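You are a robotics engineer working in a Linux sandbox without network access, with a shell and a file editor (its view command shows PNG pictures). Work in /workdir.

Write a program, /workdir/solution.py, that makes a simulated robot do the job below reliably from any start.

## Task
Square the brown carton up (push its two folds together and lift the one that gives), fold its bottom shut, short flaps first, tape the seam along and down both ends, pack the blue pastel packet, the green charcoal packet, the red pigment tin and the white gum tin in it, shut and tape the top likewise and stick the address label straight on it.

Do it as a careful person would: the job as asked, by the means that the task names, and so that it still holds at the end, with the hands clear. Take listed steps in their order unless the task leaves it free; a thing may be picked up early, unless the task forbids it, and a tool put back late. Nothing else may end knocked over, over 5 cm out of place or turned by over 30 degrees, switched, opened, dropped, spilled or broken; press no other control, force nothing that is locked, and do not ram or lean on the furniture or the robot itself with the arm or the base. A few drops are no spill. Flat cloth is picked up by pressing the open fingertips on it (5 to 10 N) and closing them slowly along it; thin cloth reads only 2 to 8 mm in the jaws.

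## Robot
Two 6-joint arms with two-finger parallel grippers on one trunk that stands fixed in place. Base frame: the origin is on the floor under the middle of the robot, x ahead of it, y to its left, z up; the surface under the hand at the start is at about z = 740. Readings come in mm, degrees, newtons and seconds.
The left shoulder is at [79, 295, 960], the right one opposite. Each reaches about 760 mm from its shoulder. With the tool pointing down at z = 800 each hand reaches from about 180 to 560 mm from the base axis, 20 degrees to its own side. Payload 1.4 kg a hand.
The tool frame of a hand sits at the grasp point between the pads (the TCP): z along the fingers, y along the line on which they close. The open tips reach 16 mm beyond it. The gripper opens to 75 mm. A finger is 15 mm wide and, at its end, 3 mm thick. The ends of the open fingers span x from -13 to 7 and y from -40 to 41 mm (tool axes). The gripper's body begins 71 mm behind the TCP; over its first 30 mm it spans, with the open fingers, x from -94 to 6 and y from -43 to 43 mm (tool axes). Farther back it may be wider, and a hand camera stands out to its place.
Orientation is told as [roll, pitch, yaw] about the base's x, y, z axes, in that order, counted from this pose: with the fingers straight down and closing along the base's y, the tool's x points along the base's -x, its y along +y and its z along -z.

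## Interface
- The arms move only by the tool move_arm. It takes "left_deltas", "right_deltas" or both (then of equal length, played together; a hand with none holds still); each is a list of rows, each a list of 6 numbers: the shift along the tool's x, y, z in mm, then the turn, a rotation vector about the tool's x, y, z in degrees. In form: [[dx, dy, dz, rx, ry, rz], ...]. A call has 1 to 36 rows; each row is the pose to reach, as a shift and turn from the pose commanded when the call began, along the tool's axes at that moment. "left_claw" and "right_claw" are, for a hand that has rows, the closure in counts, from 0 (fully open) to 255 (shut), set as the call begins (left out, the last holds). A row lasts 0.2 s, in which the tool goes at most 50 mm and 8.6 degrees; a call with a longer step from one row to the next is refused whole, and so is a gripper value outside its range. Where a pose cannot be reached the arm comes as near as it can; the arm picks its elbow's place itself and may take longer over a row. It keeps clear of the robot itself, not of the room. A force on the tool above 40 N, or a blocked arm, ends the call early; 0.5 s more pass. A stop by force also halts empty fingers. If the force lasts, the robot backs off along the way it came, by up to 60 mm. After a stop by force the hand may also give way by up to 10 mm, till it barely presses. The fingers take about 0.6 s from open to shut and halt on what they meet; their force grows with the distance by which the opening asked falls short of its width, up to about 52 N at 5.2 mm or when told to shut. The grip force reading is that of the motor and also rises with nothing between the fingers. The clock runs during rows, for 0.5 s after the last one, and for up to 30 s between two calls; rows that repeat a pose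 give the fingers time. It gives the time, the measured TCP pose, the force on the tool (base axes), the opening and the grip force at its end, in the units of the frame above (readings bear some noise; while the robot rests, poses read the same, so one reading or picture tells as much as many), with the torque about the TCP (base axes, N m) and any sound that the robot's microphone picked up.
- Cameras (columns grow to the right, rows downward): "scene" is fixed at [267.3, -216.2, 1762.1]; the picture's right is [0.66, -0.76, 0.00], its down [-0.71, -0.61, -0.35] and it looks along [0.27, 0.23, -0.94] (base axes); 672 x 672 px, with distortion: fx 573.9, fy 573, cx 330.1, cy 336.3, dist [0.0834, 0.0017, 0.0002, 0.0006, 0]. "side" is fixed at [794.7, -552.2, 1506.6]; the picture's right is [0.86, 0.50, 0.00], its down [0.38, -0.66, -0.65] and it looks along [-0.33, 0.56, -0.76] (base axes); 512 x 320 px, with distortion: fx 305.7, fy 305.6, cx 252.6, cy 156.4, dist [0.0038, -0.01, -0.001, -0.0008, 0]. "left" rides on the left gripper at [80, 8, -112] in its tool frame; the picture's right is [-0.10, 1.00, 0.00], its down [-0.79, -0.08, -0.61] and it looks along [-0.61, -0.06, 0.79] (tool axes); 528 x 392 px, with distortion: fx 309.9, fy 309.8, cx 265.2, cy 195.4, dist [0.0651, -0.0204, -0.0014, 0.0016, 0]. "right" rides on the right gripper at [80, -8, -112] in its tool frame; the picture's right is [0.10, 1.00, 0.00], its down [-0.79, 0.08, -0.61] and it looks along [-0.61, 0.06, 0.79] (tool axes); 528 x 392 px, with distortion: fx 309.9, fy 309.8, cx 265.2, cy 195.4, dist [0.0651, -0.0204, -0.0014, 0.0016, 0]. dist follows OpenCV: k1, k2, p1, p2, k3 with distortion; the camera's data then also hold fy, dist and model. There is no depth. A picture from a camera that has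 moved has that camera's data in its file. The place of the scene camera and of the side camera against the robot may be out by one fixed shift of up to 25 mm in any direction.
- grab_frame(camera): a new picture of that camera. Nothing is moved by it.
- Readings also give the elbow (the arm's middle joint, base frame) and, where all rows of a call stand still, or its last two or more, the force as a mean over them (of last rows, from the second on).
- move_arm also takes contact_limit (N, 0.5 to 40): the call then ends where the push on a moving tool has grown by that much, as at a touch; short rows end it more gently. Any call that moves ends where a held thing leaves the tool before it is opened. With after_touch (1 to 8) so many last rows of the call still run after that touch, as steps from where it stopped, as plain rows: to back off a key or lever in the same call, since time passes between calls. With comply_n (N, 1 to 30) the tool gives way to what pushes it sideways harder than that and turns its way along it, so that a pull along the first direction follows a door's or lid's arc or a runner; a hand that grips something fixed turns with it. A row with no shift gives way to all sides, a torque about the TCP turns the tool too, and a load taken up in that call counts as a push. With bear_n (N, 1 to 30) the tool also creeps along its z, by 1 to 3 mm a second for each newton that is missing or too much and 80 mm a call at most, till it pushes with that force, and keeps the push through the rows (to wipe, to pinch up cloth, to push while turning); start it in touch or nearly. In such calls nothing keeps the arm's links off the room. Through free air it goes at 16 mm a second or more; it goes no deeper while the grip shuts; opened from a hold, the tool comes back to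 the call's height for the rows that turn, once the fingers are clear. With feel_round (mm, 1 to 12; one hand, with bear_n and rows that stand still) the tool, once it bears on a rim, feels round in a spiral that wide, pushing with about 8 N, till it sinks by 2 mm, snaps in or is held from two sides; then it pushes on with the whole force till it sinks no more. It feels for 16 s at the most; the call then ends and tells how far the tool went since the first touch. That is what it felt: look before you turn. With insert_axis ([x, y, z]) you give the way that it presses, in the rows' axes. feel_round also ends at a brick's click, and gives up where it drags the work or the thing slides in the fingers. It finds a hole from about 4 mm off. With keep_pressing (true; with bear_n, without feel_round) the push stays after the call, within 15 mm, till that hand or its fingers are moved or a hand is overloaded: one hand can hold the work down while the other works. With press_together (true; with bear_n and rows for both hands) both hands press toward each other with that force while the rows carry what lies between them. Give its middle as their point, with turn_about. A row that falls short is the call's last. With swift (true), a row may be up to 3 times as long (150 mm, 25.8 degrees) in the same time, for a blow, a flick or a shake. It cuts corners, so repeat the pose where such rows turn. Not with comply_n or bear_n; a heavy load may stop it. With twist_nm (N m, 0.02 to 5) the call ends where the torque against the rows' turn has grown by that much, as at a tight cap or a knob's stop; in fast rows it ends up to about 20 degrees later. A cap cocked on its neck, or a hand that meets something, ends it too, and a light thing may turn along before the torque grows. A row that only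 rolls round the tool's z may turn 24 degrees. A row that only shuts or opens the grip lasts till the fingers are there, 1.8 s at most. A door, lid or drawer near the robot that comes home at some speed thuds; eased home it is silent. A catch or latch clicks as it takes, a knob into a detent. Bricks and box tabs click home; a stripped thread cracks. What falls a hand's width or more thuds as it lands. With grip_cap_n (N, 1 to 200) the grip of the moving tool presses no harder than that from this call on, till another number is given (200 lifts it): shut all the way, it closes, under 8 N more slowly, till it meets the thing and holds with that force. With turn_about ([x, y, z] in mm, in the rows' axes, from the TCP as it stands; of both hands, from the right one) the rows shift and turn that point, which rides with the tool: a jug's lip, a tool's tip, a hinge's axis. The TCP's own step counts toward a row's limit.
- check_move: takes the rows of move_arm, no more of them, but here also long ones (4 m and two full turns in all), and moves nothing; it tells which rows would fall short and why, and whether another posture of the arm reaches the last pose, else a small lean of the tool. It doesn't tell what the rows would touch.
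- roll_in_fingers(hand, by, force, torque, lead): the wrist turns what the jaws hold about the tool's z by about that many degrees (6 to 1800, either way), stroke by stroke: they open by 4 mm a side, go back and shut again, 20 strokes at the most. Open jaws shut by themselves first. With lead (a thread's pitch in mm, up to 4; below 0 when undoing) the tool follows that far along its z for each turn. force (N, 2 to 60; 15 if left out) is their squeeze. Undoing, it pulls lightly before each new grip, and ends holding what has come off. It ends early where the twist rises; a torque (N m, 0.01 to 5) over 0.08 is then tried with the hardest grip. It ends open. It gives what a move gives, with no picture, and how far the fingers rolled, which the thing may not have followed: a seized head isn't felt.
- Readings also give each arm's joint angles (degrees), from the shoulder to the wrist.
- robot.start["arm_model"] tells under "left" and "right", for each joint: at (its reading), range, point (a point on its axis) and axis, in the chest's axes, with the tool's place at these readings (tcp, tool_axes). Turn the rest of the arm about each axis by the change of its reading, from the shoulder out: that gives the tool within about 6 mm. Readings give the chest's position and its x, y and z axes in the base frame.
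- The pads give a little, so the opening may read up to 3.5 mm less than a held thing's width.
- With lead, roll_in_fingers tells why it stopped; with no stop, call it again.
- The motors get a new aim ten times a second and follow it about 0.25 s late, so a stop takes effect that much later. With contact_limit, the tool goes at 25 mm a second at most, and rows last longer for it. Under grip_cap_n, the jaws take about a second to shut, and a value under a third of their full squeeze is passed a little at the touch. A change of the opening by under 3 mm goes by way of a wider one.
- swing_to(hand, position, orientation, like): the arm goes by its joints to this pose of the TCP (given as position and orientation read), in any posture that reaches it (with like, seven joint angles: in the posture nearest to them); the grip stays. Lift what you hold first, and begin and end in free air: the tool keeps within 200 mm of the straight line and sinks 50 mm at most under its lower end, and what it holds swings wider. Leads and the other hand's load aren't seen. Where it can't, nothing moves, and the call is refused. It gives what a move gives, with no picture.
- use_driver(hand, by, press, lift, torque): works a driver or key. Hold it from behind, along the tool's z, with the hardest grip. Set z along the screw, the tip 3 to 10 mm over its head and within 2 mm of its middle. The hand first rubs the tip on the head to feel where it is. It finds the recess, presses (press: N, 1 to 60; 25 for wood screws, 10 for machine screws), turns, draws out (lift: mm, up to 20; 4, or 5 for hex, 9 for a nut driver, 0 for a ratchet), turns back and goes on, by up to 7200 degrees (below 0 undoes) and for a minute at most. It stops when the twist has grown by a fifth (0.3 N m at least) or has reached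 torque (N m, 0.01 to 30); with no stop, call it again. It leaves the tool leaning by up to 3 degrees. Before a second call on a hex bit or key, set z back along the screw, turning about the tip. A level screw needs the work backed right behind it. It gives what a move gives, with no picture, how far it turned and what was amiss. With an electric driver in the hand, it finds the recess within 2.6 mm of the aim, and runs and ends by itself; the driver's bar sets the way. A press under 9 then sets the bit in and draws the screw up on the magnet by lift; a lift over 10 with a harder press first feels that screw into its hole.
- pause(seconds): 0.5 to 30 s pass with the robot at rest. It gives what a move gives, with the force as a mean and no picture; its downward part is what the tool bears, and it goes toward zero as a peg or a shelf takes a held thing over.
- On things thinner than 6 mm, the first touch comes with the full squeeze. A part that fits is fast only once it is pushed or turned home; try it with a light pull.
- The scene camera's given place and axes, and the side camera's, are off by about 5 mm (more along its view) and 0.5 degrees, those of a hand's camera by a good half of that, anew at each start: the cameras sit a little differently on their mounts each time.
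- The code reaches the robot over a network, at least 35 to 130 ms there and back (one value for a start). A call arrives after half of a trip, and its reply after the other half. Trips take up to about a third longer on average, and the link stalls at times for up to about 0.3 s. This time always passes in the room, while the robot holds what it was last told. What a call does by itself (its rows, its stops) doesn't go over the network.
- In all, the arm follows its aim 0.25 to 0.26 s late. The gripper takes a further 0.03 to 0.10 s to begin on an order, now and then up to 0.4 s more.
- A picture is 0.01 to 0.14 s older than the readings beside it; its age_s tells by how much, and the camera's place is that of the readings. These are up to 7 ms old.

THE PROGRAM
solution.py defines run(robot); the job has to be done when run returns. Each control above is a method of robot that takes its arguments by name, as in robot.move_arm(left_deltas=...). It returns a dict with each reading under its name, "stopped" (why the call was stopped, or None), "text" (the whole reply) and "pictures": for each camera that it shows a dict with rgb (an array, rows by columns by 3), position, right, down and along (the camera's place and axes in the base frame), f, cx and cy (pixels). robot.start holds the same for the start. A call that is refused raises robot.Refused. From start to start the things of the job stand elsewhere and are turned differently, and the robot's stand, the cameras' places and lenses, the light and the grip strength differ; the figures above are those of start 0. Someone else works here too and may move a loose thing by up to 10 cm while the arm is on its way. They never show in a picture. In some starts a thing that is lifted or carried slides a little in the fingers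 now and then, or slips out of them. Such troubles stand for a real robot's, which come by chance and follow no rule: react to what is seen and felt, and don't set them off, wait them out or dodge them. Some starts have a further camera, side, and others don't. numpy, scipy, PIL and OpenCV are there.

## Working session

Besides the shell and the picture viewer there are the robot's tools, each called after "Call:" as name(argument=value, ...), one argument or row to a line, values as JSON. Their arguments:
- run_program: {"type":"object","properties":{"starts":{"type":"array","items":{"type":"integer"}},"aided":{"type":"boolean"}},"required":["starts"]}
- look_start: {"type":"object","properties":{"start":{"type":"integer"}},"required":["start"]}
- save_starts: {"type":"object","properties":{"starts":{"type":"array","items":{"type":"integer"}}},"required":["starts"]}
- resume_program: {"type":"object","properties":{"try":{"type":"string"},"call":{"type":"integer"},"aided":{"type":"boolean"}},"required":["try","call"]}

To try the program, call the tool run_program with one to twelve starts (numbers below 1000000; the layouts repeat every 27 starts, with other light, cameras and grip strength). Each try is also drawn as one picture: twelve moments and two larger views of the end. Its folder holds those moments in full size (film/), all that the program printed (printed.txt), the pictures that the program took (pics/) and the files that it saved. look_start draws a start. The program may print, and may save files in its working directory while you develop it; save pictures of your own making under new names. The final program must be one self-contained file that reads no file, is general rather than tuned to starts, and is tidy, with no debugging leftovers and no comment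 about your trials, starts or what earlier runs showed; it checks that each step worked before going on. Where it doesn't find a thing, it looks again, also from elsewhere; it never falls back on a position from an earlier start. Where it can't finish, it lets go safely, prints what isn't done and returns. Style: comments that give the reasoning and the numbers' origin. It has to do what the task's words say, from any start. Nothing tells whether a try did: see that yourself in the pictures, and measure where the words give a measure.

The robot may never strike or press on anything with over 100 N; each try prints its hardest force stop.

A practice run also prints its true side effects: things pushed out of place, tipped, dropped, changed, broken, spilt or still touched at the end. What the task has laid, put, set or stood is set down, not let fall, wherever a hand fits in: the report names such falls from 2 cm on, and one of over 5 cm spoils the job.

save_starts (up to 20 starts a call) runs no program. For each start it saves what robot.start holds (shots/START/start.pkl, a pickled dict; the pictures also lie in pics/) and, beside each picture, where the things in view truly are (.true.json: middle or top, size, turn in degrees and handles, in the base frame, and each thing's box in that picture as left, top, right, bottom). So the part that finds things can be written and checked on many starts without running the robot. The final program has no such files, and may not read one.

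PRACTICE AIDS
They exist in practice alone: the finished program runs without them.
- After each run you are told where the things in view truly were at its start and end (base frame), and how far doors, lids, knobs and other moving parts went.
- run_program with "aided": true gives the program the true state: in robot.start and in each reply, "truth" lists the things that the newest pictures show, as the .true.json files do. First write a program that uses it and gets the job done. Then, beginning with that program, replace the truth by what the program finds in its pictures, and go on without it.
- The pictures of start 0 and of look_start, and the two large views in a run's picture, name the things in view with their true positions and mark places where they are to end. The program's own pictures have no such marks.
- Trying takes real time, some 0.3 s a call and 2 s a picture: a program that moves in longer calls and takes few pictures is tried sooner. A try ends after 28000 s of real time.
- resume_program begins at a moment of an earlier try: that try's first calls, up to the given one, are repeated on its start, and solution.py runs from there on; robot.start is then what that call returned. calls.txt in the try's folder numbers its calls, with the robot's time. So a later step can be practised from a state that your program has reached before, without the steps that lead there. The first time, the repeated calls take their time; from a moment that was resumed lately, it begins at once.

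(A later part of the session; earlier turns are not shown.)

View /workdir/v/a.png

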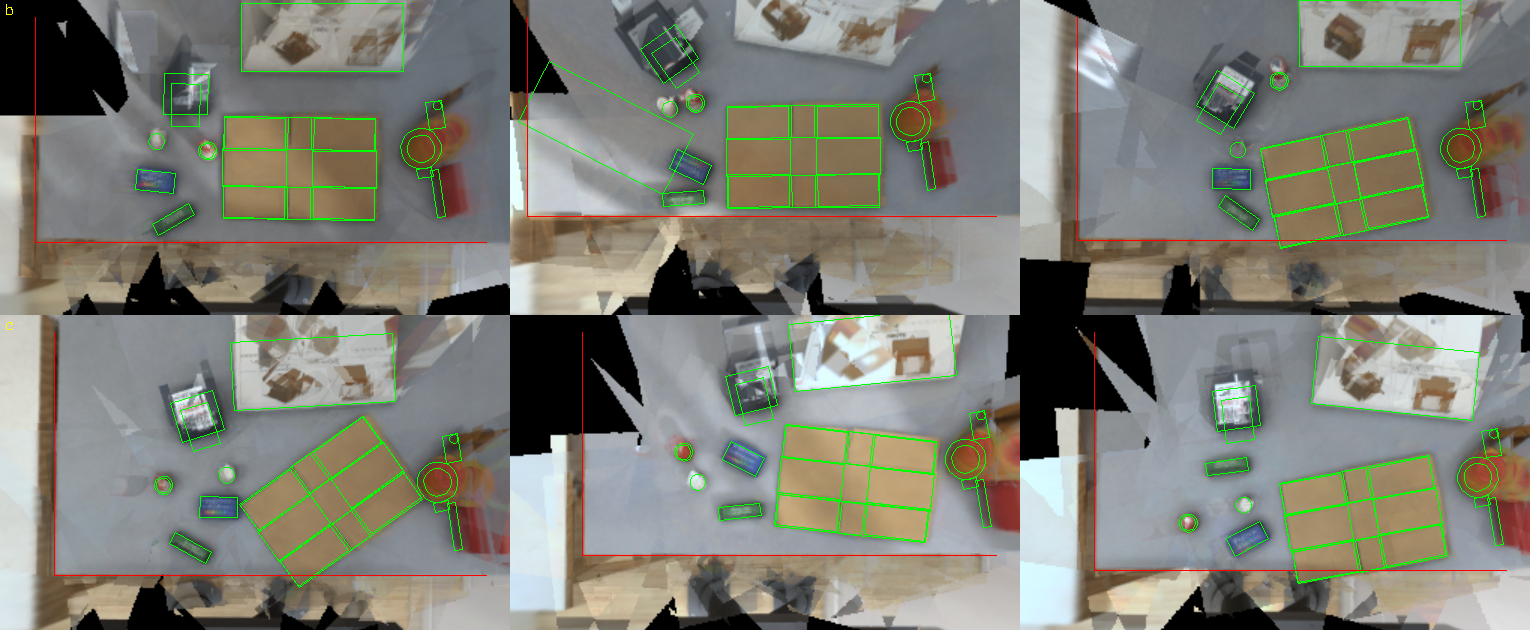

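```bash
cd /workdir && wc src/* && cat src/00_head.py src/10_geometry.py src/20_arm.py src/30_shapes.py
```

```text
    8    36   245 src/00_head.py
   92   270  2038 src/10_geometry.py
  156  1216  7676 src/20_arm.py
   42   242  1703 src/30_shapes.py
   68   561  3643 src/35_things.py
  302  2083 15612 src/40_vision.py
   63   450  3449 src/45_finding.py
  336  1907 16091 src/50_motion.py
  162   977  8653 src/60_scene.py
 1229  7742 59110 total
"""Make up, pack, tape and label a carton with two soft arms and their hand cameras."""
import re
from collections import namedtuple

import cv2
import numpy as np
from scipy.linalg import block_diag
from scipy.spatial.transform import Rotation


# ---------------------------------------------------------------- geometry
# Lengths are in mm, angles in degrees, forces in N.  A pose is (place, axes), the axes as columns.

X, Y, Z = np.eye(3)
ORIGIN = np.zeros(3)
TABLE = 740.0


def vec(*values):
    return np.array(values, float)


def norm(v):
    return np.linalg.norm(v, axis=-1)


def unit(v):
    v = np.asarray(v, float)
    return v / norm(v)[..., None]


def cs(angle):
    return np.cos(np.radians(angle)), np.sin(np.radians(angle))


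def wrap(angle, period=360):
    return (angle + period / 2) % period - period / 2


def from_rotvec(v):
    return Rotation.from_rotvec(v, degrees=True).as_matrix()


def to_rotvec(R):
    return Rotation.from_matrix(R).as_rotvec(degrees=True)


def turn(axis, angle):
    return from_rotvec(np.multiply.outer(angle, unit(axis)))


def about(k, angle):
    """Turn about base axis number k; the angle may be an array."""
    c, s = cs(angle)
    R = np.zeros(np.shape(angle) + (3, 3))
    i, j = (k + 1) % 3, (k + 2) % 3
    R[..., k, k], R[..., i, i], R[..., j, j], R[..., j, i], R[..., i, j] = 1, c, c, s, -s
    return R


def rz(angle):
    return about(2, angle)


def apply(R, v):
    return (R @ np.asarray(v, float)[..., None])[..., 0]


def transposed(R):
    return np.swapaxes(R, -1, -2)


def heading(v):
    return np.degrees(np.arctan2(v[1], v[0]))


def axes_from(z, x):
    """Axes with z as given and x as near to the given one as may be."""
    z = unit(z)
    y = unit(np.cross(z, x))
    return np.stack([np.cross(y, z), y, z], -1)


def pose_step(a, b):
    """Shift and rotation vector from pose a to pose b, in a's axes."""
    back = transposed(a[1])
    return np.concatenate([apply(back, b[0] - a[0]), to_rotvec(back @ b[1])], -1)


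def stepped(pose, step):
    return pose[0] + apply(pose[1], step[..., :3]), pose[1] @ from_rotvec(step[..., 3:])


def chained(a, b):
    return a[0] + apply(a[1], b[0]), a[1] @ b[1]


def inverse(pose):
    back = transposed(pose[1])
    return -apply(back, pose[0]), back


# ---------------------------------------------------------------- the arms

HANDS = ("left", "right")
SIDE = {"left": -1, "right": 1}
# The six joints that move (the third reading is a dummy), their ranges, and the link lengths
# from robot.start["arm_model"].  The ranges of the first two are cut to keep the elbow off the trunk.
JOINTS = [0, 1, 3, 4, 5, 6]
RANGE = np.array([[-75, 110], [-38, 118], [2, 175], [-88, 88], [2, 178], [-118, 118]], float)
UPPER_ARM, FOREARM, FOREARM_CRANK, WRIST = 264.0, 252.25, 13.76, 74.0
FLANGE = vec(44, 0, 166.3)
DOWN = np.diag([-1.0, 1.0, -1.0])

Chain = namedtuple("Chain", "place axes points hinges")


def shoulder(hand):
    return vec(60, -300 * SIDE[hand], 960)


def nominal_chain(hand, q):
    """Tool pose, joint places and joint axes as the robot reckons them, for any array of postures."""
    s = SIDE[hand]
    q1, q2, q3, q4, q5, q6 = np.moveaxis(q, -1, 0)
    swing = rz(s * q1)
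    out, across, up = np.moveaxis(swing, -1, 0)

    def link(length, angle):
        c, sn = cs(np.asarray(angle)[..., None])
        return length * (sn * out + c * up)

    p1 = shoulder(hand) + 0 * out
    p2 = p1 + 20 * out
    p3 = p2 + link(UPPER_ARM, q2)
    p4 = p3 + link(FOREARM, q2 + q3 - FOREARM_CRANK)
    p5 = p4 + link(WRIST, q2 + q3 + q4)
    wrist = swing @ about(1, q2 + q3 + q4)
    R = wrist @ about(0, s * (q5 - 90)) @ rz(s * q6)
    return Chain(p5 + R @ FLANGE, R, np.stack([p1, p2, p3, p4, p5, p5], -2),
                 np.stack([s * up, across, across, across, s * wrist[..., 0], s * R[..., 2]], -2))


def nominal_joints(hand, place, R):
    """Joint angles for a tool pose, and by how many mm the arm could stretch further."""
    s = SIDE[hand]
    w = place - R @ FLANGE - shoulder(hand)
    swing = np.degrees(np.arctan2(w[..., 1], w[..., 0]))
    Q = rz(-swing) @ R
    pitch = wrap(np.degrees(np.arctan2(Q[..., 0, 2], Q[..., 2, 2])) - 120) + 120
    r = np.hypot(w[..., 0], w[..., 1]) - 20 - WRIST * cs(pitch)[1]
    z = w[..., 2] - WRIST * cs(pitch)[0]
    span = np.hypot(r, z)
    bend = np.arccos(np.clip((span ** 2 - UPPER_ARM ** 2 - FOREARM ** 2) / (2 * UPPER_ARM * FOREARM), -1, 1))
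    q2 = np.degrees(np.arctan2(r, z) - np.arctan2(FOREARM * np.sin(bend), UPPER_ARM + FOREARM * np.cos(bend)))
    q3 = np.degrees(bend) + FOREARM_CRANK
    q5 = 90 + s * np.degrees(np.arcsin(np.clip(-Q[..., 1, 2], -1, 1)))
    q6 = s * np.degrees(np.arctan2(Q[..., 1, 0], Q[..., 1, 1]))
    return np.stack([s * swing, q2, q3, pitch - q2 - q3, q5, q6], -1), UPPER_ARM + FOREARM - span


def torques(chain, point, force):
    """Joint torques in N m from a force at a point."""
    return (np.cross(chain.hinges, point[..., None, :] - chain.points) * np.asarray(force)[..., None, :]).sum(-1) / 1000


def gravity_torques(chain, load):
    """Torques from the arm's own weight (rough link weights in N) and from a load (weight, place in the tool)."""
    P = chain.points
    total = torques(chain, chain.place + chain.axes @ vec(-35, 0, -100), -7 * Z)
    total += torques(chain, chain.place + chain.axes @ load[1], -load[0] * Z)
    for k, weight in ((4, 4.6), (3, 8.5), (2, 12.0)):
        total += torques(chain, (P[..., k - 1, :] + P[..., k, :]) / 2, -weight * Z) * (np.arange(6) < k)
    return total


NO_LOAD = (0.0, ORIGIN)
# Where the hand cameras are said to sit, in the tool's axes.
MOUNT = {"left": (vec(80, 7.8, -111.5), from_rotvec(vec(-28.47, -31.35, 91.73))),
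         "right": (vec(80, -7.8, -111.5), from_rotvec(vec(-30.55, -27.72, 81.14)))}
# The true hand lies off the read one.  The errors that explain this, to about 1 mm and 0.2 degrees:
# six joint offsets, shift and tilt of the arm's foot, shift and tilt of the camera, and the
# bending of joints 2 to 5 in degrees per N m.  Their usual values and spreads:
ERRORS = vec(0, 0, 0, 0, 0, 0, 0, 0, -3, 0, -0.8, 0, 0, 0, 0, 0, 0, 0, 0.06, 0.1, 0.2, 0.5)
ERROR_SPREAD = vec(1, 1, 1.2, 2.7, 2.7, 2.7, 11, 4, 4, 0.4, 0.5, 0.2, 1.8, 1.8, 1.8, 0.35, 0.35, 0.35,
                   0.05, 0.12, 0.3, 0.4)


def hand_balls(opening):
    """Balls (x, y, z, radius in the tool's axes) that cover the gripper and its camera, fingertips first."""
    # For each distance from the tip: the radius, and the places along the finger's breadth.
    rows = ((4, 3, (-3, 4)), (14, 4, (-15, -6, 3)), (28, 5, (-29, -13, 2)), (43, 8, (-42, -21, -1)),
            (59, 11, (-68, -36, -4)))
    fingers = [(x, s * (opening / 2 + r - 1), 16 - t, r) for t, r, xs in rows for x in xs for s in (-1, 1)]
    plate = [(x, y, -81, 20) for x in (-74, -44, -14) for y in (-23, 23)]
    corners = [(x, y, z, 7) for x in (-87, -1) for y in (-36, 36) for z in (-67, -94)]
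    motor = [(-44, 0, z, 33) for z in (-125, -165)]
    camera = [(15, 0, -122, 12), (45, 0, -122, 12), (82, 0, -120, 25)]
    return vec(*fingers, *plate, *corners, *motor, *camera)


TIP_BALLS = 10
TIP = vec(0, 0, 16)


class Arm:
    """One arm: its true geometry as far as it is known, and what it holds."""

    def __init__(self, hand):
        self.hand = hand
        self.errors = ERRORS.copy()
        self.opening = 75.0
        self.point = TIP            # the point in the tool's axes that goals refer to
        self.load = NO_LOAD
        self.held = np.zeros((0, 4))

    def bending(self, q, errors, load):
        torque = gravity_torques(nominal_chain(self.hand, q), load)
        give = np.concatenate([0 * errors[..., :1], errors[..., 18:], 0 * errors[..., :1]], -1)
        # The last joints also have a little play, taken up on the side to which gravity pulls.
        return errors[..., :6] + give * torque + vec(0, 0, 0, 0.05, 0.1, 0.2) * np.tanh(torque / 0.05)

    def chain(self, q, errors=None, load=None):
        """The true arm at the read joint angles q."""
        errors = self.errors if errors is None else errors
        c = nominal_chain(self.hand, q + self.bending(q, errors, load or self.load))
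        tilt, foot = from_rotvec(errors[..., 9:12]), shoulder(self.hand)
        shift = foot + errors[..., 6:9] - tilt @ foot
        return Chain(apply(tilt, c.place) + shift, tilt @ c.axes,
                     c.points @ transposed(tilt) + shift[..., None, :], c.hinges @ transposed(tilt))

    def pose(self, q):
        c = self.chain(q)
        return c.place + c.axes @ self.point, c.axes

    def camera(self, q, errors=None, load=None):
        errors = self.errors if errors is None else errors
        return stepped(chained(self.chain(q, errors, load), MOUNT[self.hand]), errors[..., 12:18])

    def joints(self, place, R):
        """Read joint angles that truly give the pose, and their margin to the arm's limits in degrees."""
        back, foot = from_rotvec(self.errors[9:12]).T, shoulder(self.hand)
        place = (place - R @ self.point - foot - self.errors[6:9]) @ back.T + foot
        q, stretch = nominal_joints(self.hand, place, back @ R + 0 * place[..., None])
        q = q - self.bending(q - self.errors[:6], self.errors, self.load)
        return q, np.minimum(np.minimum(q - RANGE[:, 0], RANGE[:, 1] - q).min(-1), stretch / 2)

    def balls(self, q, opening=None):
        """Centres and radii of balls that cover the hand, what it holds and the arm."""
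        c = self.chain(q)
        own = np.vstack([hand_balls(self.opening if opening is None else opening), self.held])
        P = c.points
        links = [P[..., k, :] + t * (P[..., k + 1, :] - P[..., k, :])
                 for k, n in ((1, 5), (2, 6), (3, 1)) for t in np.arange(1, n + 1) / n]
        centres = np.concatenate([c.place[..., None, :] + own[:, :3] @ transposed(c.axes), np.stack(links, -2)], -2)
        return centres, np.r_[own[:, 3], np.full(len(links), 42.0)]


# ---------------------------------------------------------------- shapes

class Prism:
    """A convex outline (anticlockwise) drawn out along z."""

    def __init__(self, outline, z0, z1):
        a = np.array(outline, float)
        n = len(a)
        side = unit(np.roll(a, -1, 0) - a)
        self.corners = np.vstack([np.c_[a, np.full(n, z0)], np.c_[a, np.full(n, z1)]])
        self.normals = np.vstack([np.c_[side[:, 1], -side[:, 0], np.zeros(n)], -Z, Z])
        self.offsets = (self.normals @ self.corners.T).max(1)
        i = np.arange(n)
        j = (i + 1) % n
        # Each edge: its two corners and its two faces.
        self.edges = np.vstack([np.c_[i, j, i, np.full(n, n)], np.c_[i + n, j + n, i, np.full(n, n + 1)],
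                                np.c_[j, j + n, i, j]])
        low, high = self.corners.min(0), self.corners.max(0)
        self.middle, self.half = (low + high) / 2, (high - low) / 2
        self.thin = self.half.min() < 3

    def hides(self, eye, points):
        """Which of the points (own axes) lie behind this body or in it, seen from the eye."""
        gap = self.offsets - 0.3 - self.normals @ eye
        rate = (points - eye) @ self.normals.T
        t = gap / np.where(np.abs(rate) < 1e-9, 1e-9, rate)
        return np.where(rate < 0, t, 0).max(1) < np.where(rate >= 0, t, 1).min(1).clip(max=1)


def block(x0, x1, y0, y1, z0, z1):
    return Prism([(x0, y0), (x1, y0), (x1, y1), (x0, y1)], z0, z1)


def drum(x, y, radius, z0, z1):
    c, s = cs(np.arange(0, 360, 15))
    return Prism(np.c_[x + radius * c, y + radius * s], z0, z1)


# A part without a colour is only kept clear of, not looked for.
Part = namedtuple("Part", "shape pose colour")
```

```bash
cd /workdir && cat src/35_things.py src/50_motion.py
```

```text
# The carton's own axes: x along the long walls, y from the front wall to the back wall, z from the
# bottom to the top.  The sizes are inner ones, as the walls hinge at their inner faces.
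LENGTH, WIDTH, HEIGHT, BOARD, FLAP = 240.0, 170.0, 101.0, 3.5, 86.0
FLAT_CORNER = 2.0


def carton_side(length, hinge, slit):
    half = length / 2
    return (block(-half, half, -BOARD / 2, BOARD / 2, -hinge, hinge), hinge,
            block(slit - half, half - slit, -BOARD / 2, BOARD / 2, 0, FLAP))


# Front, right, back, left.  The short flaps hinge one board lower, so that the long ones lie on them.
SIDES = [carton_side(LENGTH, HEIGHT / 2, 4), carton_side(WIDTH, HEIGHT / 2 - BOARD, 3)] * 2
CORNER, BOTTOM, TOP = 0, slice(1, 5), slice(5, 9)


def carton_parts(pose, shape):
    """shape: the angle between the front and left walls, then the folds of the bottom and the top flaps."""
    corner = shape[CORNER]
    end = WIDTH / 2 * vec(*cs(corner), 0)
    walls = ((-end, 0), (LENGTH / 2 * X, corner), (end, 180), (-LENGTH / 2 * X, 180 + corner))
    parts = []
    for (middle, angle), (wall, hinge, flap), bottom, top in zip(walls, SIDES, shape[BOTTOM], shape[TOP]):
        R = rz(angle)
        frame = chained(pose, (middle - BOARD / 2 * R[:, 1], R))
        parts += [Part(wall, frame, "brown"),
                  Part(flap, chained(frame, (-hinge * Z, about(0, bottom + 180))), "brown"),
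                  Part(flap, chained(frame, (hinge * Z, about(0, -top))), "brown")]
    return parts


def lying_carton_parts(pose, shape):
    """The carton on its front wall.  The pose is that wall's middle on the table, x toward the right fold."""
    upright = chained(pose, (BOARD * Z, about(0, 90)))
    return carton_parts(chained(upright, (WIDTH / 2 * vec(*cs(shape[CORNER]), 0), np.eye(3))), shape)


def rigid(*pieces):
    """The build function of a thing made of fixed (shape, colour) pieces."""
    return lambda pose, shape: [Part(piece, pose, colour) for piece, colour in pieces]


# The goods, each from the middle of its foot; x runs along a packet.
GOODS = {"blue packet": rigid((block(-50, 50, -27, 27, 0, 24), "blue")),
         "green packet": rigid((block(-55, 55, -17, 17, 0, 22), "green")),
         "red tin": rigid((drum(0, 0, 24, 0, 42), None), (drum(0, 0, 24, 35, 42), "red"),
                          (drum(0, 0, 19, 41.8, 42.2), "white")),
         "white tin": rigid((drum(0, 0, 21, 0, 36), None), (drum(0, 0, 21, 35.6, 36), "white"))}
# The tape gun, from the middle of its roller: x from the handle to the nose, z up as it lies on its side.
gun_parts = rigid((block(-295, -168, 23, 44, -14.5, 14.5), "red"), (drum(-107, 60.5, 54, -24, 24), "orange"),
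                  (drum(-107, 60.5, 37, 24, 24.4), "red"), (drum(-107, 60.5, 37, -24.4, -24), "red"),
                  (drum(0, 0, 11, 25, 25.4), "black"), (drum(0, 0, 11, -25.4, -25), "black"),
                  (block(-60, 12, -12, 30, -26, 26), None), (block(-185, -160, 40, 80, -29, -20), None))
GUN_HEIGHT = 29
# The label from its middle, and the feeder from the middle of its foot; y runs from the label's free end.
LABEL = block(-38, 38, -57, 57, -0.3, 0.3)
label_parts = rigid((LABEL, "white"))
feeder_parts = rigid((block(-58, 58, -50, 58, 0, 74), "black"), (block(-38, 38, -83, 31, 74.7, 75.3), "white"))
LABEL_ON_FEEDER = (vec(0, -26, 75), np.eye(3))
# The instruction card is found by a strip along its lower edge, from which it leans back by 30 degrees.
card_foot_parts = rigid((block(-210, 210, 0, 50, 0, 2), "white"))


def card_parts(pose, shape):
    return [Part(block(-215, 215, -3, 30, 0, 305), chained(pose, (ORIGIN, about(0, -30))), None)]


# ---------------------------------------------------------------- moving

class GiveUp(Exception):
    """A step could not be done."""


def fixed(shape):
    return Part(shape, (ORIGIN, np.eye(3)), None)


class Room:
    """What the arms must keep clear of, as boxes."""

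    # The robot's own bench, which carries the arms, and the space between them that it guards.
    ROBOT = [fixed(block(-200, 170, -390, 390, 0, 919)), fixed(block(-200, 110, -120, 120, 0, 1050))]

    def __init__(self, parts):
        parts = [*self.ROBOT, *parts]
        self.axes = np.hstack([part.pose[1] for part in parts]).astype(np.float32)
        self.middles = np.hstack([part.pose[0] @ part.pose[1] + part.shape.middle for part in parts]).astype(np.float32)
        self.halves = np.hstack([part.shape.half for part in parts]).astype(np.float32)

    def gaps(self, centres, radii):
        """Distance of each ball from the nearest box or the table."""
        over = np.abs(centres.astype(np.float32) @ self.axes - self.middles) - self.halves
        x, y, z = (np.maximum(over[..., k::3], 0) for k in range(3))
        return np.minimum(np.sqrt((x * x + y * y + z * z).min(-1)), centres[..., 2] - TABLE) - radii


def ball_gap(a, b):
    """Least distance between two sets of balls."""
    squares = (a[0] ** 2).sum(-1)[..., :, None] + (b[0] ** 2).sum(-1)[..., None, :] - 2 * a[0] @ transposed(b[0])
    return (np.sqrt(np.maximum(squares, 0)) - a[1][:, None] - b[1]).min((-1, -2))


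def other(hand):
    return HANDS[hand == "left"]


# About how many mm the hand's farthest point goes for a degree of each joint.
SWEEP = vec(8, 8, 7, 4.5, 3.5, 2)
# The joints' stiffness in N m per degree, their friction in degrees (a fixed part and a part per N m),
# and how far they sink for each N m of gravity; all from comparing commands with readings.
STIFFNESS = np.radians(vec(80, 80, 80, 10, 10, 10))
FRICTION, FRICTION_RISE = vec(0.33, 0.16, 0.56, 0.8, 0.85, 0.85), vec(0.13, 0.18, 0.13, 1, 1, 1)
SINKING = vec(0, 0.035, 0.05, 0.1, 0.65, 0.3)
# A row may go 50 mm and 8.6 degrees.
ROW_SHIFT, ROW_TURN, MOST_ROWS = 46, 8.1, 36

Goal = namedtuple("Goal", "place axes force", defaults=(None, ORIGIN))


def between(a, b, n):
    return a + np.outer(np.arange(1, n + 1) / n, b - a)


def find_way(start, end, gap, margin):
    """Postures from start to end, joined by straight lines on which gap(postures) stays over the margin.

    Near an end that is itself closer than that, no more is asked than to draw away.
    """
    ends = np.array([start, end])
    at_ends = gap(ends) - 1.5

    def distance(a, b):
        return norm((a - b) * SWEEP)

    def free_part(a, b):
        way = between(a, b, int(distance(a, b) / 18) + 1)
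        need = np.minimum(margin, (at_ends + 0.12 * distance(way[:, None], ends)).min(1))
        return way[:np.r_[gap(way) < need, True].argmax()], len(way)

    def free(a, b):
        way, n = free_part(a, b)
        return len(way) == n

    if free(start, end):
        return [end]
    rng = np.random.default_rng(0)
    trees = [[start], [end]]
    parents = [[-1], [-1]]

    def grow(k, target):
        i = int(np.argmin(distance(np.array(trees[k]), target)))
        way, n = free_part(trees[k][i], target)
        for q in way[::-4][::-1]:
            trees[k].append(q)
            parents[k].append(i)
            i = len(trees[k]) - 1
        return i, len(way) == n

    def branch(k, i):
        return [] if i < 0 else branch(k, parents[k][i]) + [trees[k][i]]

    for count in range(600):
        k = count % 2
        target = trees[k][rng.integers(len(trees[k]))] + rng.normal(0, 18, 6) - vec(0, 8, 0, 0, 0, 0)
        i = grow(k, target.clip(RANGE[:, 0] + 2, RANGE[:, 1] - 2))[0]
        j, met = grow(1 - k, trees[k][i])
        if met:
            way = (branch(k, i) + branch(1 - k, j)[-2::-1])[::1 - 2 * k]
            break
    else:
        return None
    for sweep in range(3):
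        if sweep:
            way = [start, *np.vstack([between(a, b, 5) for a, b in zip(way, way[1:])])]
        short, i = [way[0]], 0
        while i < len(way) - 1:
            i = next((j for j in range(len(way) - 1, i + 1, -1) if free(way[i], way[j])), i + 1)
            short.append(way[i])
        way = short
    return way[1:]


class Drive:
    """What one arm has been told, and the allowance for its soft, sticking joints."""

    def __init__(self, arm, q):
        self.arm = arm
        self.aim = q                    # the joint readings that are wanted
        self.sent = q                   # the joint angles that are commanded
        self.force = ORIGIN             # the wanted push on the work
        self.sense = np.zeros(6)        # the way in which each joint moved last
        self.trim = np.zeros(6)
        # Learnt for each joint: the error of FRICTION as a share of it, and a fixed offset.
        self.learnt = np.zeros((6, 2))
        self.doubt = np.tile(np.diag([0.2, 0.3]) ** 2, (6, 1, 1))

    def allowances(self, q, force):
        """The lead that holds posture and force, and the further lead that overcomes friction."""
        c = nominal_chain(self.arm.hand, q)
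        bare, loaded = gravity_torques(c, NO_LOAD), gravity_torques(c, self.arm.load)
        push = torques(c, c.place + c.axes @ self.arm.point, force)
        lead = (push + bare - loaded) / STIFFNESS - SINKING * bare + self.learnt[:, 1] + self.trim
        return lead, (FRICTION + FRICTION_RISE * np.abs(loaded - push)) * (1 + self.learnt[:, 0])

    def commands(self, qs, forces):
        lead, friction = self.allowances(qs, forces)
        senses = []
        for step in np.diff(np.vstack([self.aim, qs]), axis=0):
            self.sense = np.where(np.abs(step) > 0.02, np.sign(step), self.sense)
            senses.append(self.sense)
        self.aim, self.force = qs[-1], forces[-1]
        return (qs + lead + friction * senses).clip(RANGE[:, 0] + 0.3, RANGE[:, 1] - 0.3)

    def learn(self, q, moved):
        """One Kalman step for each joint that has come to rest after a clear move through free air."""
        row = np.c_[self.sense * self.allowances(q, ORIGIN)[1], np.ones(6)] * moved[:, None]
        self.doubt = self.doubt + np.diag([0.02, 0.04]) ** 2
        gain = apply(self.doubt, row)
        gain /= ((gain * row).sum(1) + 0.25 ** 2)[:, None]
        self.learnt += gain * (self.aim - q).clip(-3, 3)[:, None]
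        self.doubt = self.doubt - gain[:, :, None] * (row[:, None, :] @ self.doubt)

    def felt(self, q):
        """The push on the work, from how far the joints lag behind their commands."""
        c = nominal_chain(self.arm.hand, q)
        lead, friction = self.allowances(q, ORIGIN)
        J = np.cross(c.hinges, c.place + c.axes @ self.arm.point - c.points) / 1000 / STIFFNESS[:, None]
        return np.linalg.lstsq(J / friction[:, None], (self.sent - q - lead) / friction, rcond=None)[0]


class Body:
    """The two arms, moved by goals for their true tool poses."""

    def __init__(self, robot):
        self.robot, self.reply = robot, robot.start
        self.arms = {hand: Arm(hand) for hand in HANDS}
        self.drives = {hand: Drive(self.arms[hand], self.q(hand)) for hand in HANDS}
        self.heard = []

    def q(self, hand):
        return np.array(self.reply[hand + "_joint angles"], float)[JOINTS]

    def pose(self, hand):
        return self.arms[hand].pose(self.q(hand))

    def aim(self, hand):
        return Goal(*self.arms[hand].pose(self.drives[hand].aim), self.drives[hand].force)

    def felt(self, hand):
        return self.drives[hand].felt(self.q(hand))

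    def opening(self, hand):
        return self.reply[hand + "_opening"]

    def note(self, reply):
        self.reply = reply
        self.heard += re.findall(r"rip|snap|thud", str(reply.get("heard", "")))

    def wait(self, seconds):
        self.note(self.robot.pause(seconds=seconds))

    def send(self, commands, openings=None, **options):
        """Play rows of commanded joint angles.  False if the robot ended the move early."""
        ways = {hand: np.vstack([self.drives[hand].sent, qs]) for hand, qs in commands.items()}
        splits = 1
        for hand, way in ways.items():
            c = nominal_chain(hand, way)
            steps = pose_step((c.place[:-1], c.axes[:-1]), (c.place[1:], c.axes[1:]))
            splits = np.maximum(splits, np.ceil(np.maximum(norm(steps[:, :3]) / ROW_SHIFT, norm(steps[:, 3:]) / ROW_TURN)))
        ways = {hand: np.vstack([between(a, b, int(n)) for a, b, n in zip(way, way[1:], splits)])
                for hand, way in ways.items()}
        for hand, opening in (openings or {}).items():
            self.arms[hand].opening = max(opening, 0)
            options[hand + "_claw"] = int(round(255 * (1 - np.clip(opening, 0, 75) / 75)))
        for first in range(0, int(splits.sum()), MOST_ROWS):
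            for hand, way in ways.items():
                rows, drive = way[first:first + MOST_ROWS], self.drives[hand]
                options[hand + "_deltas"] = pose_step(nominal_chain(hand, drive.sent), nominal_chain(hand, rows)).tolist()
                drive.sent = rows[-1]
            self.note(self.robot.move_arm(**options))
            fell_short = any("out of reach" in key for key in self.reply)
            if self.reply["stopped"] or fell_short:
                # From here on the robot counts from where the hands are.
                for hand in ways:
                    drive = self.drives[hand]
                    drive.aim = drive.sent = self.q(hand)
                    drive.force, drive.trim = ORIGIN, np.zeros(6)
                    drive.doubt = drive.doubt + fell_short * np.diag([0, 1.0])
                return False
        return True

    def play(self, ways, openings=None, **options):
        """Follow, for each hand, rows of (wanted joint readings, wanted push); the shorter way waits at its end."""
        n = max(len(qs) for qs, _ in ways.values())
        padded = {hand: [np.pad(rows, ((0, n - len(rows)), (0, 0)), "edge") for rows in way] for hand, way in ways.items()}
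        return self.send({hand: self.drives[hand].commands(*way) for hand, way in padded.items()}, openings, **options)

    def move(self, goals, openings=None, step=25, rows=1, rest=0, **options):
        """Straight lines through each hand's goals, all hands keeping in step.

        A line takes at least so many rows, none longer than step; rest adds rows that stand still.
        """
        goals = {hand: [way] if isinstance(way, Goal) else list(way) for hand, way in goals.items()}
        last = {hand: self.aim(hand) for hand in goals}
        lines = {hand: [] for hand in goals}
        for stage in zip(*goals.values()):
            stage = {hand: goal._replace(axes=last[hand].axes) if goal.axes is None else goal
                     for hand, goal in zip(goals, stage)}
            steps = {hand: pose_step(last[hand], goal) for hand, goal in stage.items()}
            n = int(np.ceil(max(rows, *(max(norm(s[:3]) / step, norm(s[3:]) / 7) for s in steps.values()))))
            for hand, goal in stage.items():
                lines[hand].append((*stepped(last[hand], between(np.zeros(6), steps[hand], n)),
                                    between(last[hand].force, goal.force, n)))
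            last = stage
        ways = {}
        for hand, line in lines.items():
            places, axes, forces = (np.concatenate(column + (column[-1][-1:],) * rest) for column in zip(*line))
            qs, margins = self.arms[hand].joints(places, axes)
            if margins.min() < -8:
                raise GiveUp(f"the {hand} hand cannot reach {places[margins.argmin()].round()}")
            ways[hand] = qs.clip(RANGE[:, 0], RANGE[:, 1]), forces
        return self.play(ways, openings, **options)

    def grip(self, hand, opening, rows=3, **options):
        return self.send({hand: [self.drives[hand].sent] * rows}, {hand: opening}, **options)

    def settle(self, *hands, within=1.5):
        """Take out what is left between aim and reading, in free air."""
        for _ in range(3):
            commands = {}
            for hand in hands:
                drive = self.drives[hand]
                miss = drive.aim - self.q(hand)
                if norm(self.aim(hand).place - self.pose(hand)[0]) > within or np.abs(miss).max() > 1:
                    far = np.abs(miss) * SWEEP > 0.8
                    drive.trim = drive.trim + far * miss * np.where(np.sign(miss) == drive.sense, 0.9, 0.3)
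                    drive.sense = np.where(far, np.sign(miss), drive.sense)
                    commands[hand] = drive.commands(np.tile(drive.aim, (2, 1)), np.tile(drive.force, (2, 1)))
            if not commands:
                return
            self.send(commands)

    def gap_function(self, hand, room, beside):
        """How near postures of one arm come to the room and to the other arm at the posture beside."""
        others = self.arms[other(hand)].balls(beside)

        def gap(qs):
            balls = self.arms[hand].balls(qs)
            return np.minimum(room.gaps(*balls).min(-1), ball_gap(balls, others) - 8)
        return gap

    def paced(self, hand, way):
        """Rows along a chain of postures, slower at its corners so that they are not cut."""
        rows = []
        for a, b in zip([self.drives[hand].aim, *way], way):
            fine = nominal_chain(hand, np.vstack([a, between(a, b, 8)]))
            steps = pose_step((fine.place[:-1], fine.axes[:-1]), (fine.place[1:], fine.axes[1:]))
            n = int(8 * max(norm(steps[:, :3]).max() / 43, norm(steps[:, 3:]).max() / 7.6)) + 1
            rows.append(a + np.outer(np.r_[np.arange(0.5, n), n] / n, b - a))
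        return np.vstack(rows)

    def travel(self, targets, room, openings=None, margin=20):
        """Take the hands through free air to postures or goals, together where that is safe."""
        targets = {hand: self.arms[hand].joints(*target[:2])[0] if isinstance(target, Goal) else target
                   for hand, target in targets.items()}
        targets = {hand: q.clip(RANGE[:, 0] + 0.5, RANGE[:, 1] - 0.5) for hand, q in targets.items()}
        for hand, opening in (openings or {}).items():
            self.arms[hand].opening = max(opening, self.arms[hand].opening)
        for order in (list(targets), list(targets)[::-1])[:len(targets)]:
            now, ways = {hand: self.drives[hand].aim for hand in HANDS}, {}
            for hand in order:
                gap = self.gap_function(hand, room, now[other(hand)])
                way = gap(targets[hand]) > -4 and find_way(now[hand], targets[hand], gap, margin)
                if not way:
                    break
                ways[hand], now[hand] = self.paced(hand, way), targets[hand]
            else:
                break
        else:
            raise GiveUp("no free way for the " + " and ".join(targets) + " hand")
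        if len(ways) == 2:
            # The second hand sets off as early as it can without meeting the first.
            first, second = order
            for delay in (*range(0, len(ways[first]), 3), len(ways[first])):
                late = np.vstack([np.tile(self.drives[second].aim, (delay, 1)), ways[second]])
                n = max(len(late), len(ways[first]))
                both = [self.arms[hand].balls(np.pad(qs, ((0, n - len(qs)), (0, 0)), "edge"))
                        for hand, qs in ((first, ways[first]), (second, late))]
                gaps = ball_gap(*both)
                if gaps.min() > min(40, gaps[0] - 3, gaps[-1] - 3):
                    break
            ways[second] = late
        for hand in ways:
            self.drives[hand].trim = np.zeros(6)
        if self.play({hand: (qs, np.zeros((len(qs), 3))) for hand, qs in ways.items()}, openings):
            for hand, qs in ways.items():
                self.drives[hand].learn(self.q(hand), np.abs(qs[-1] - qs[max(0, len(qs) - 6)]) > 1.5)
        elif self.reply["stopped"] or margin > 25:
            raise GiveUp("a move through free air was stopped")
        else:
            self.travel(targets, room, openings, margin + 20)
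```

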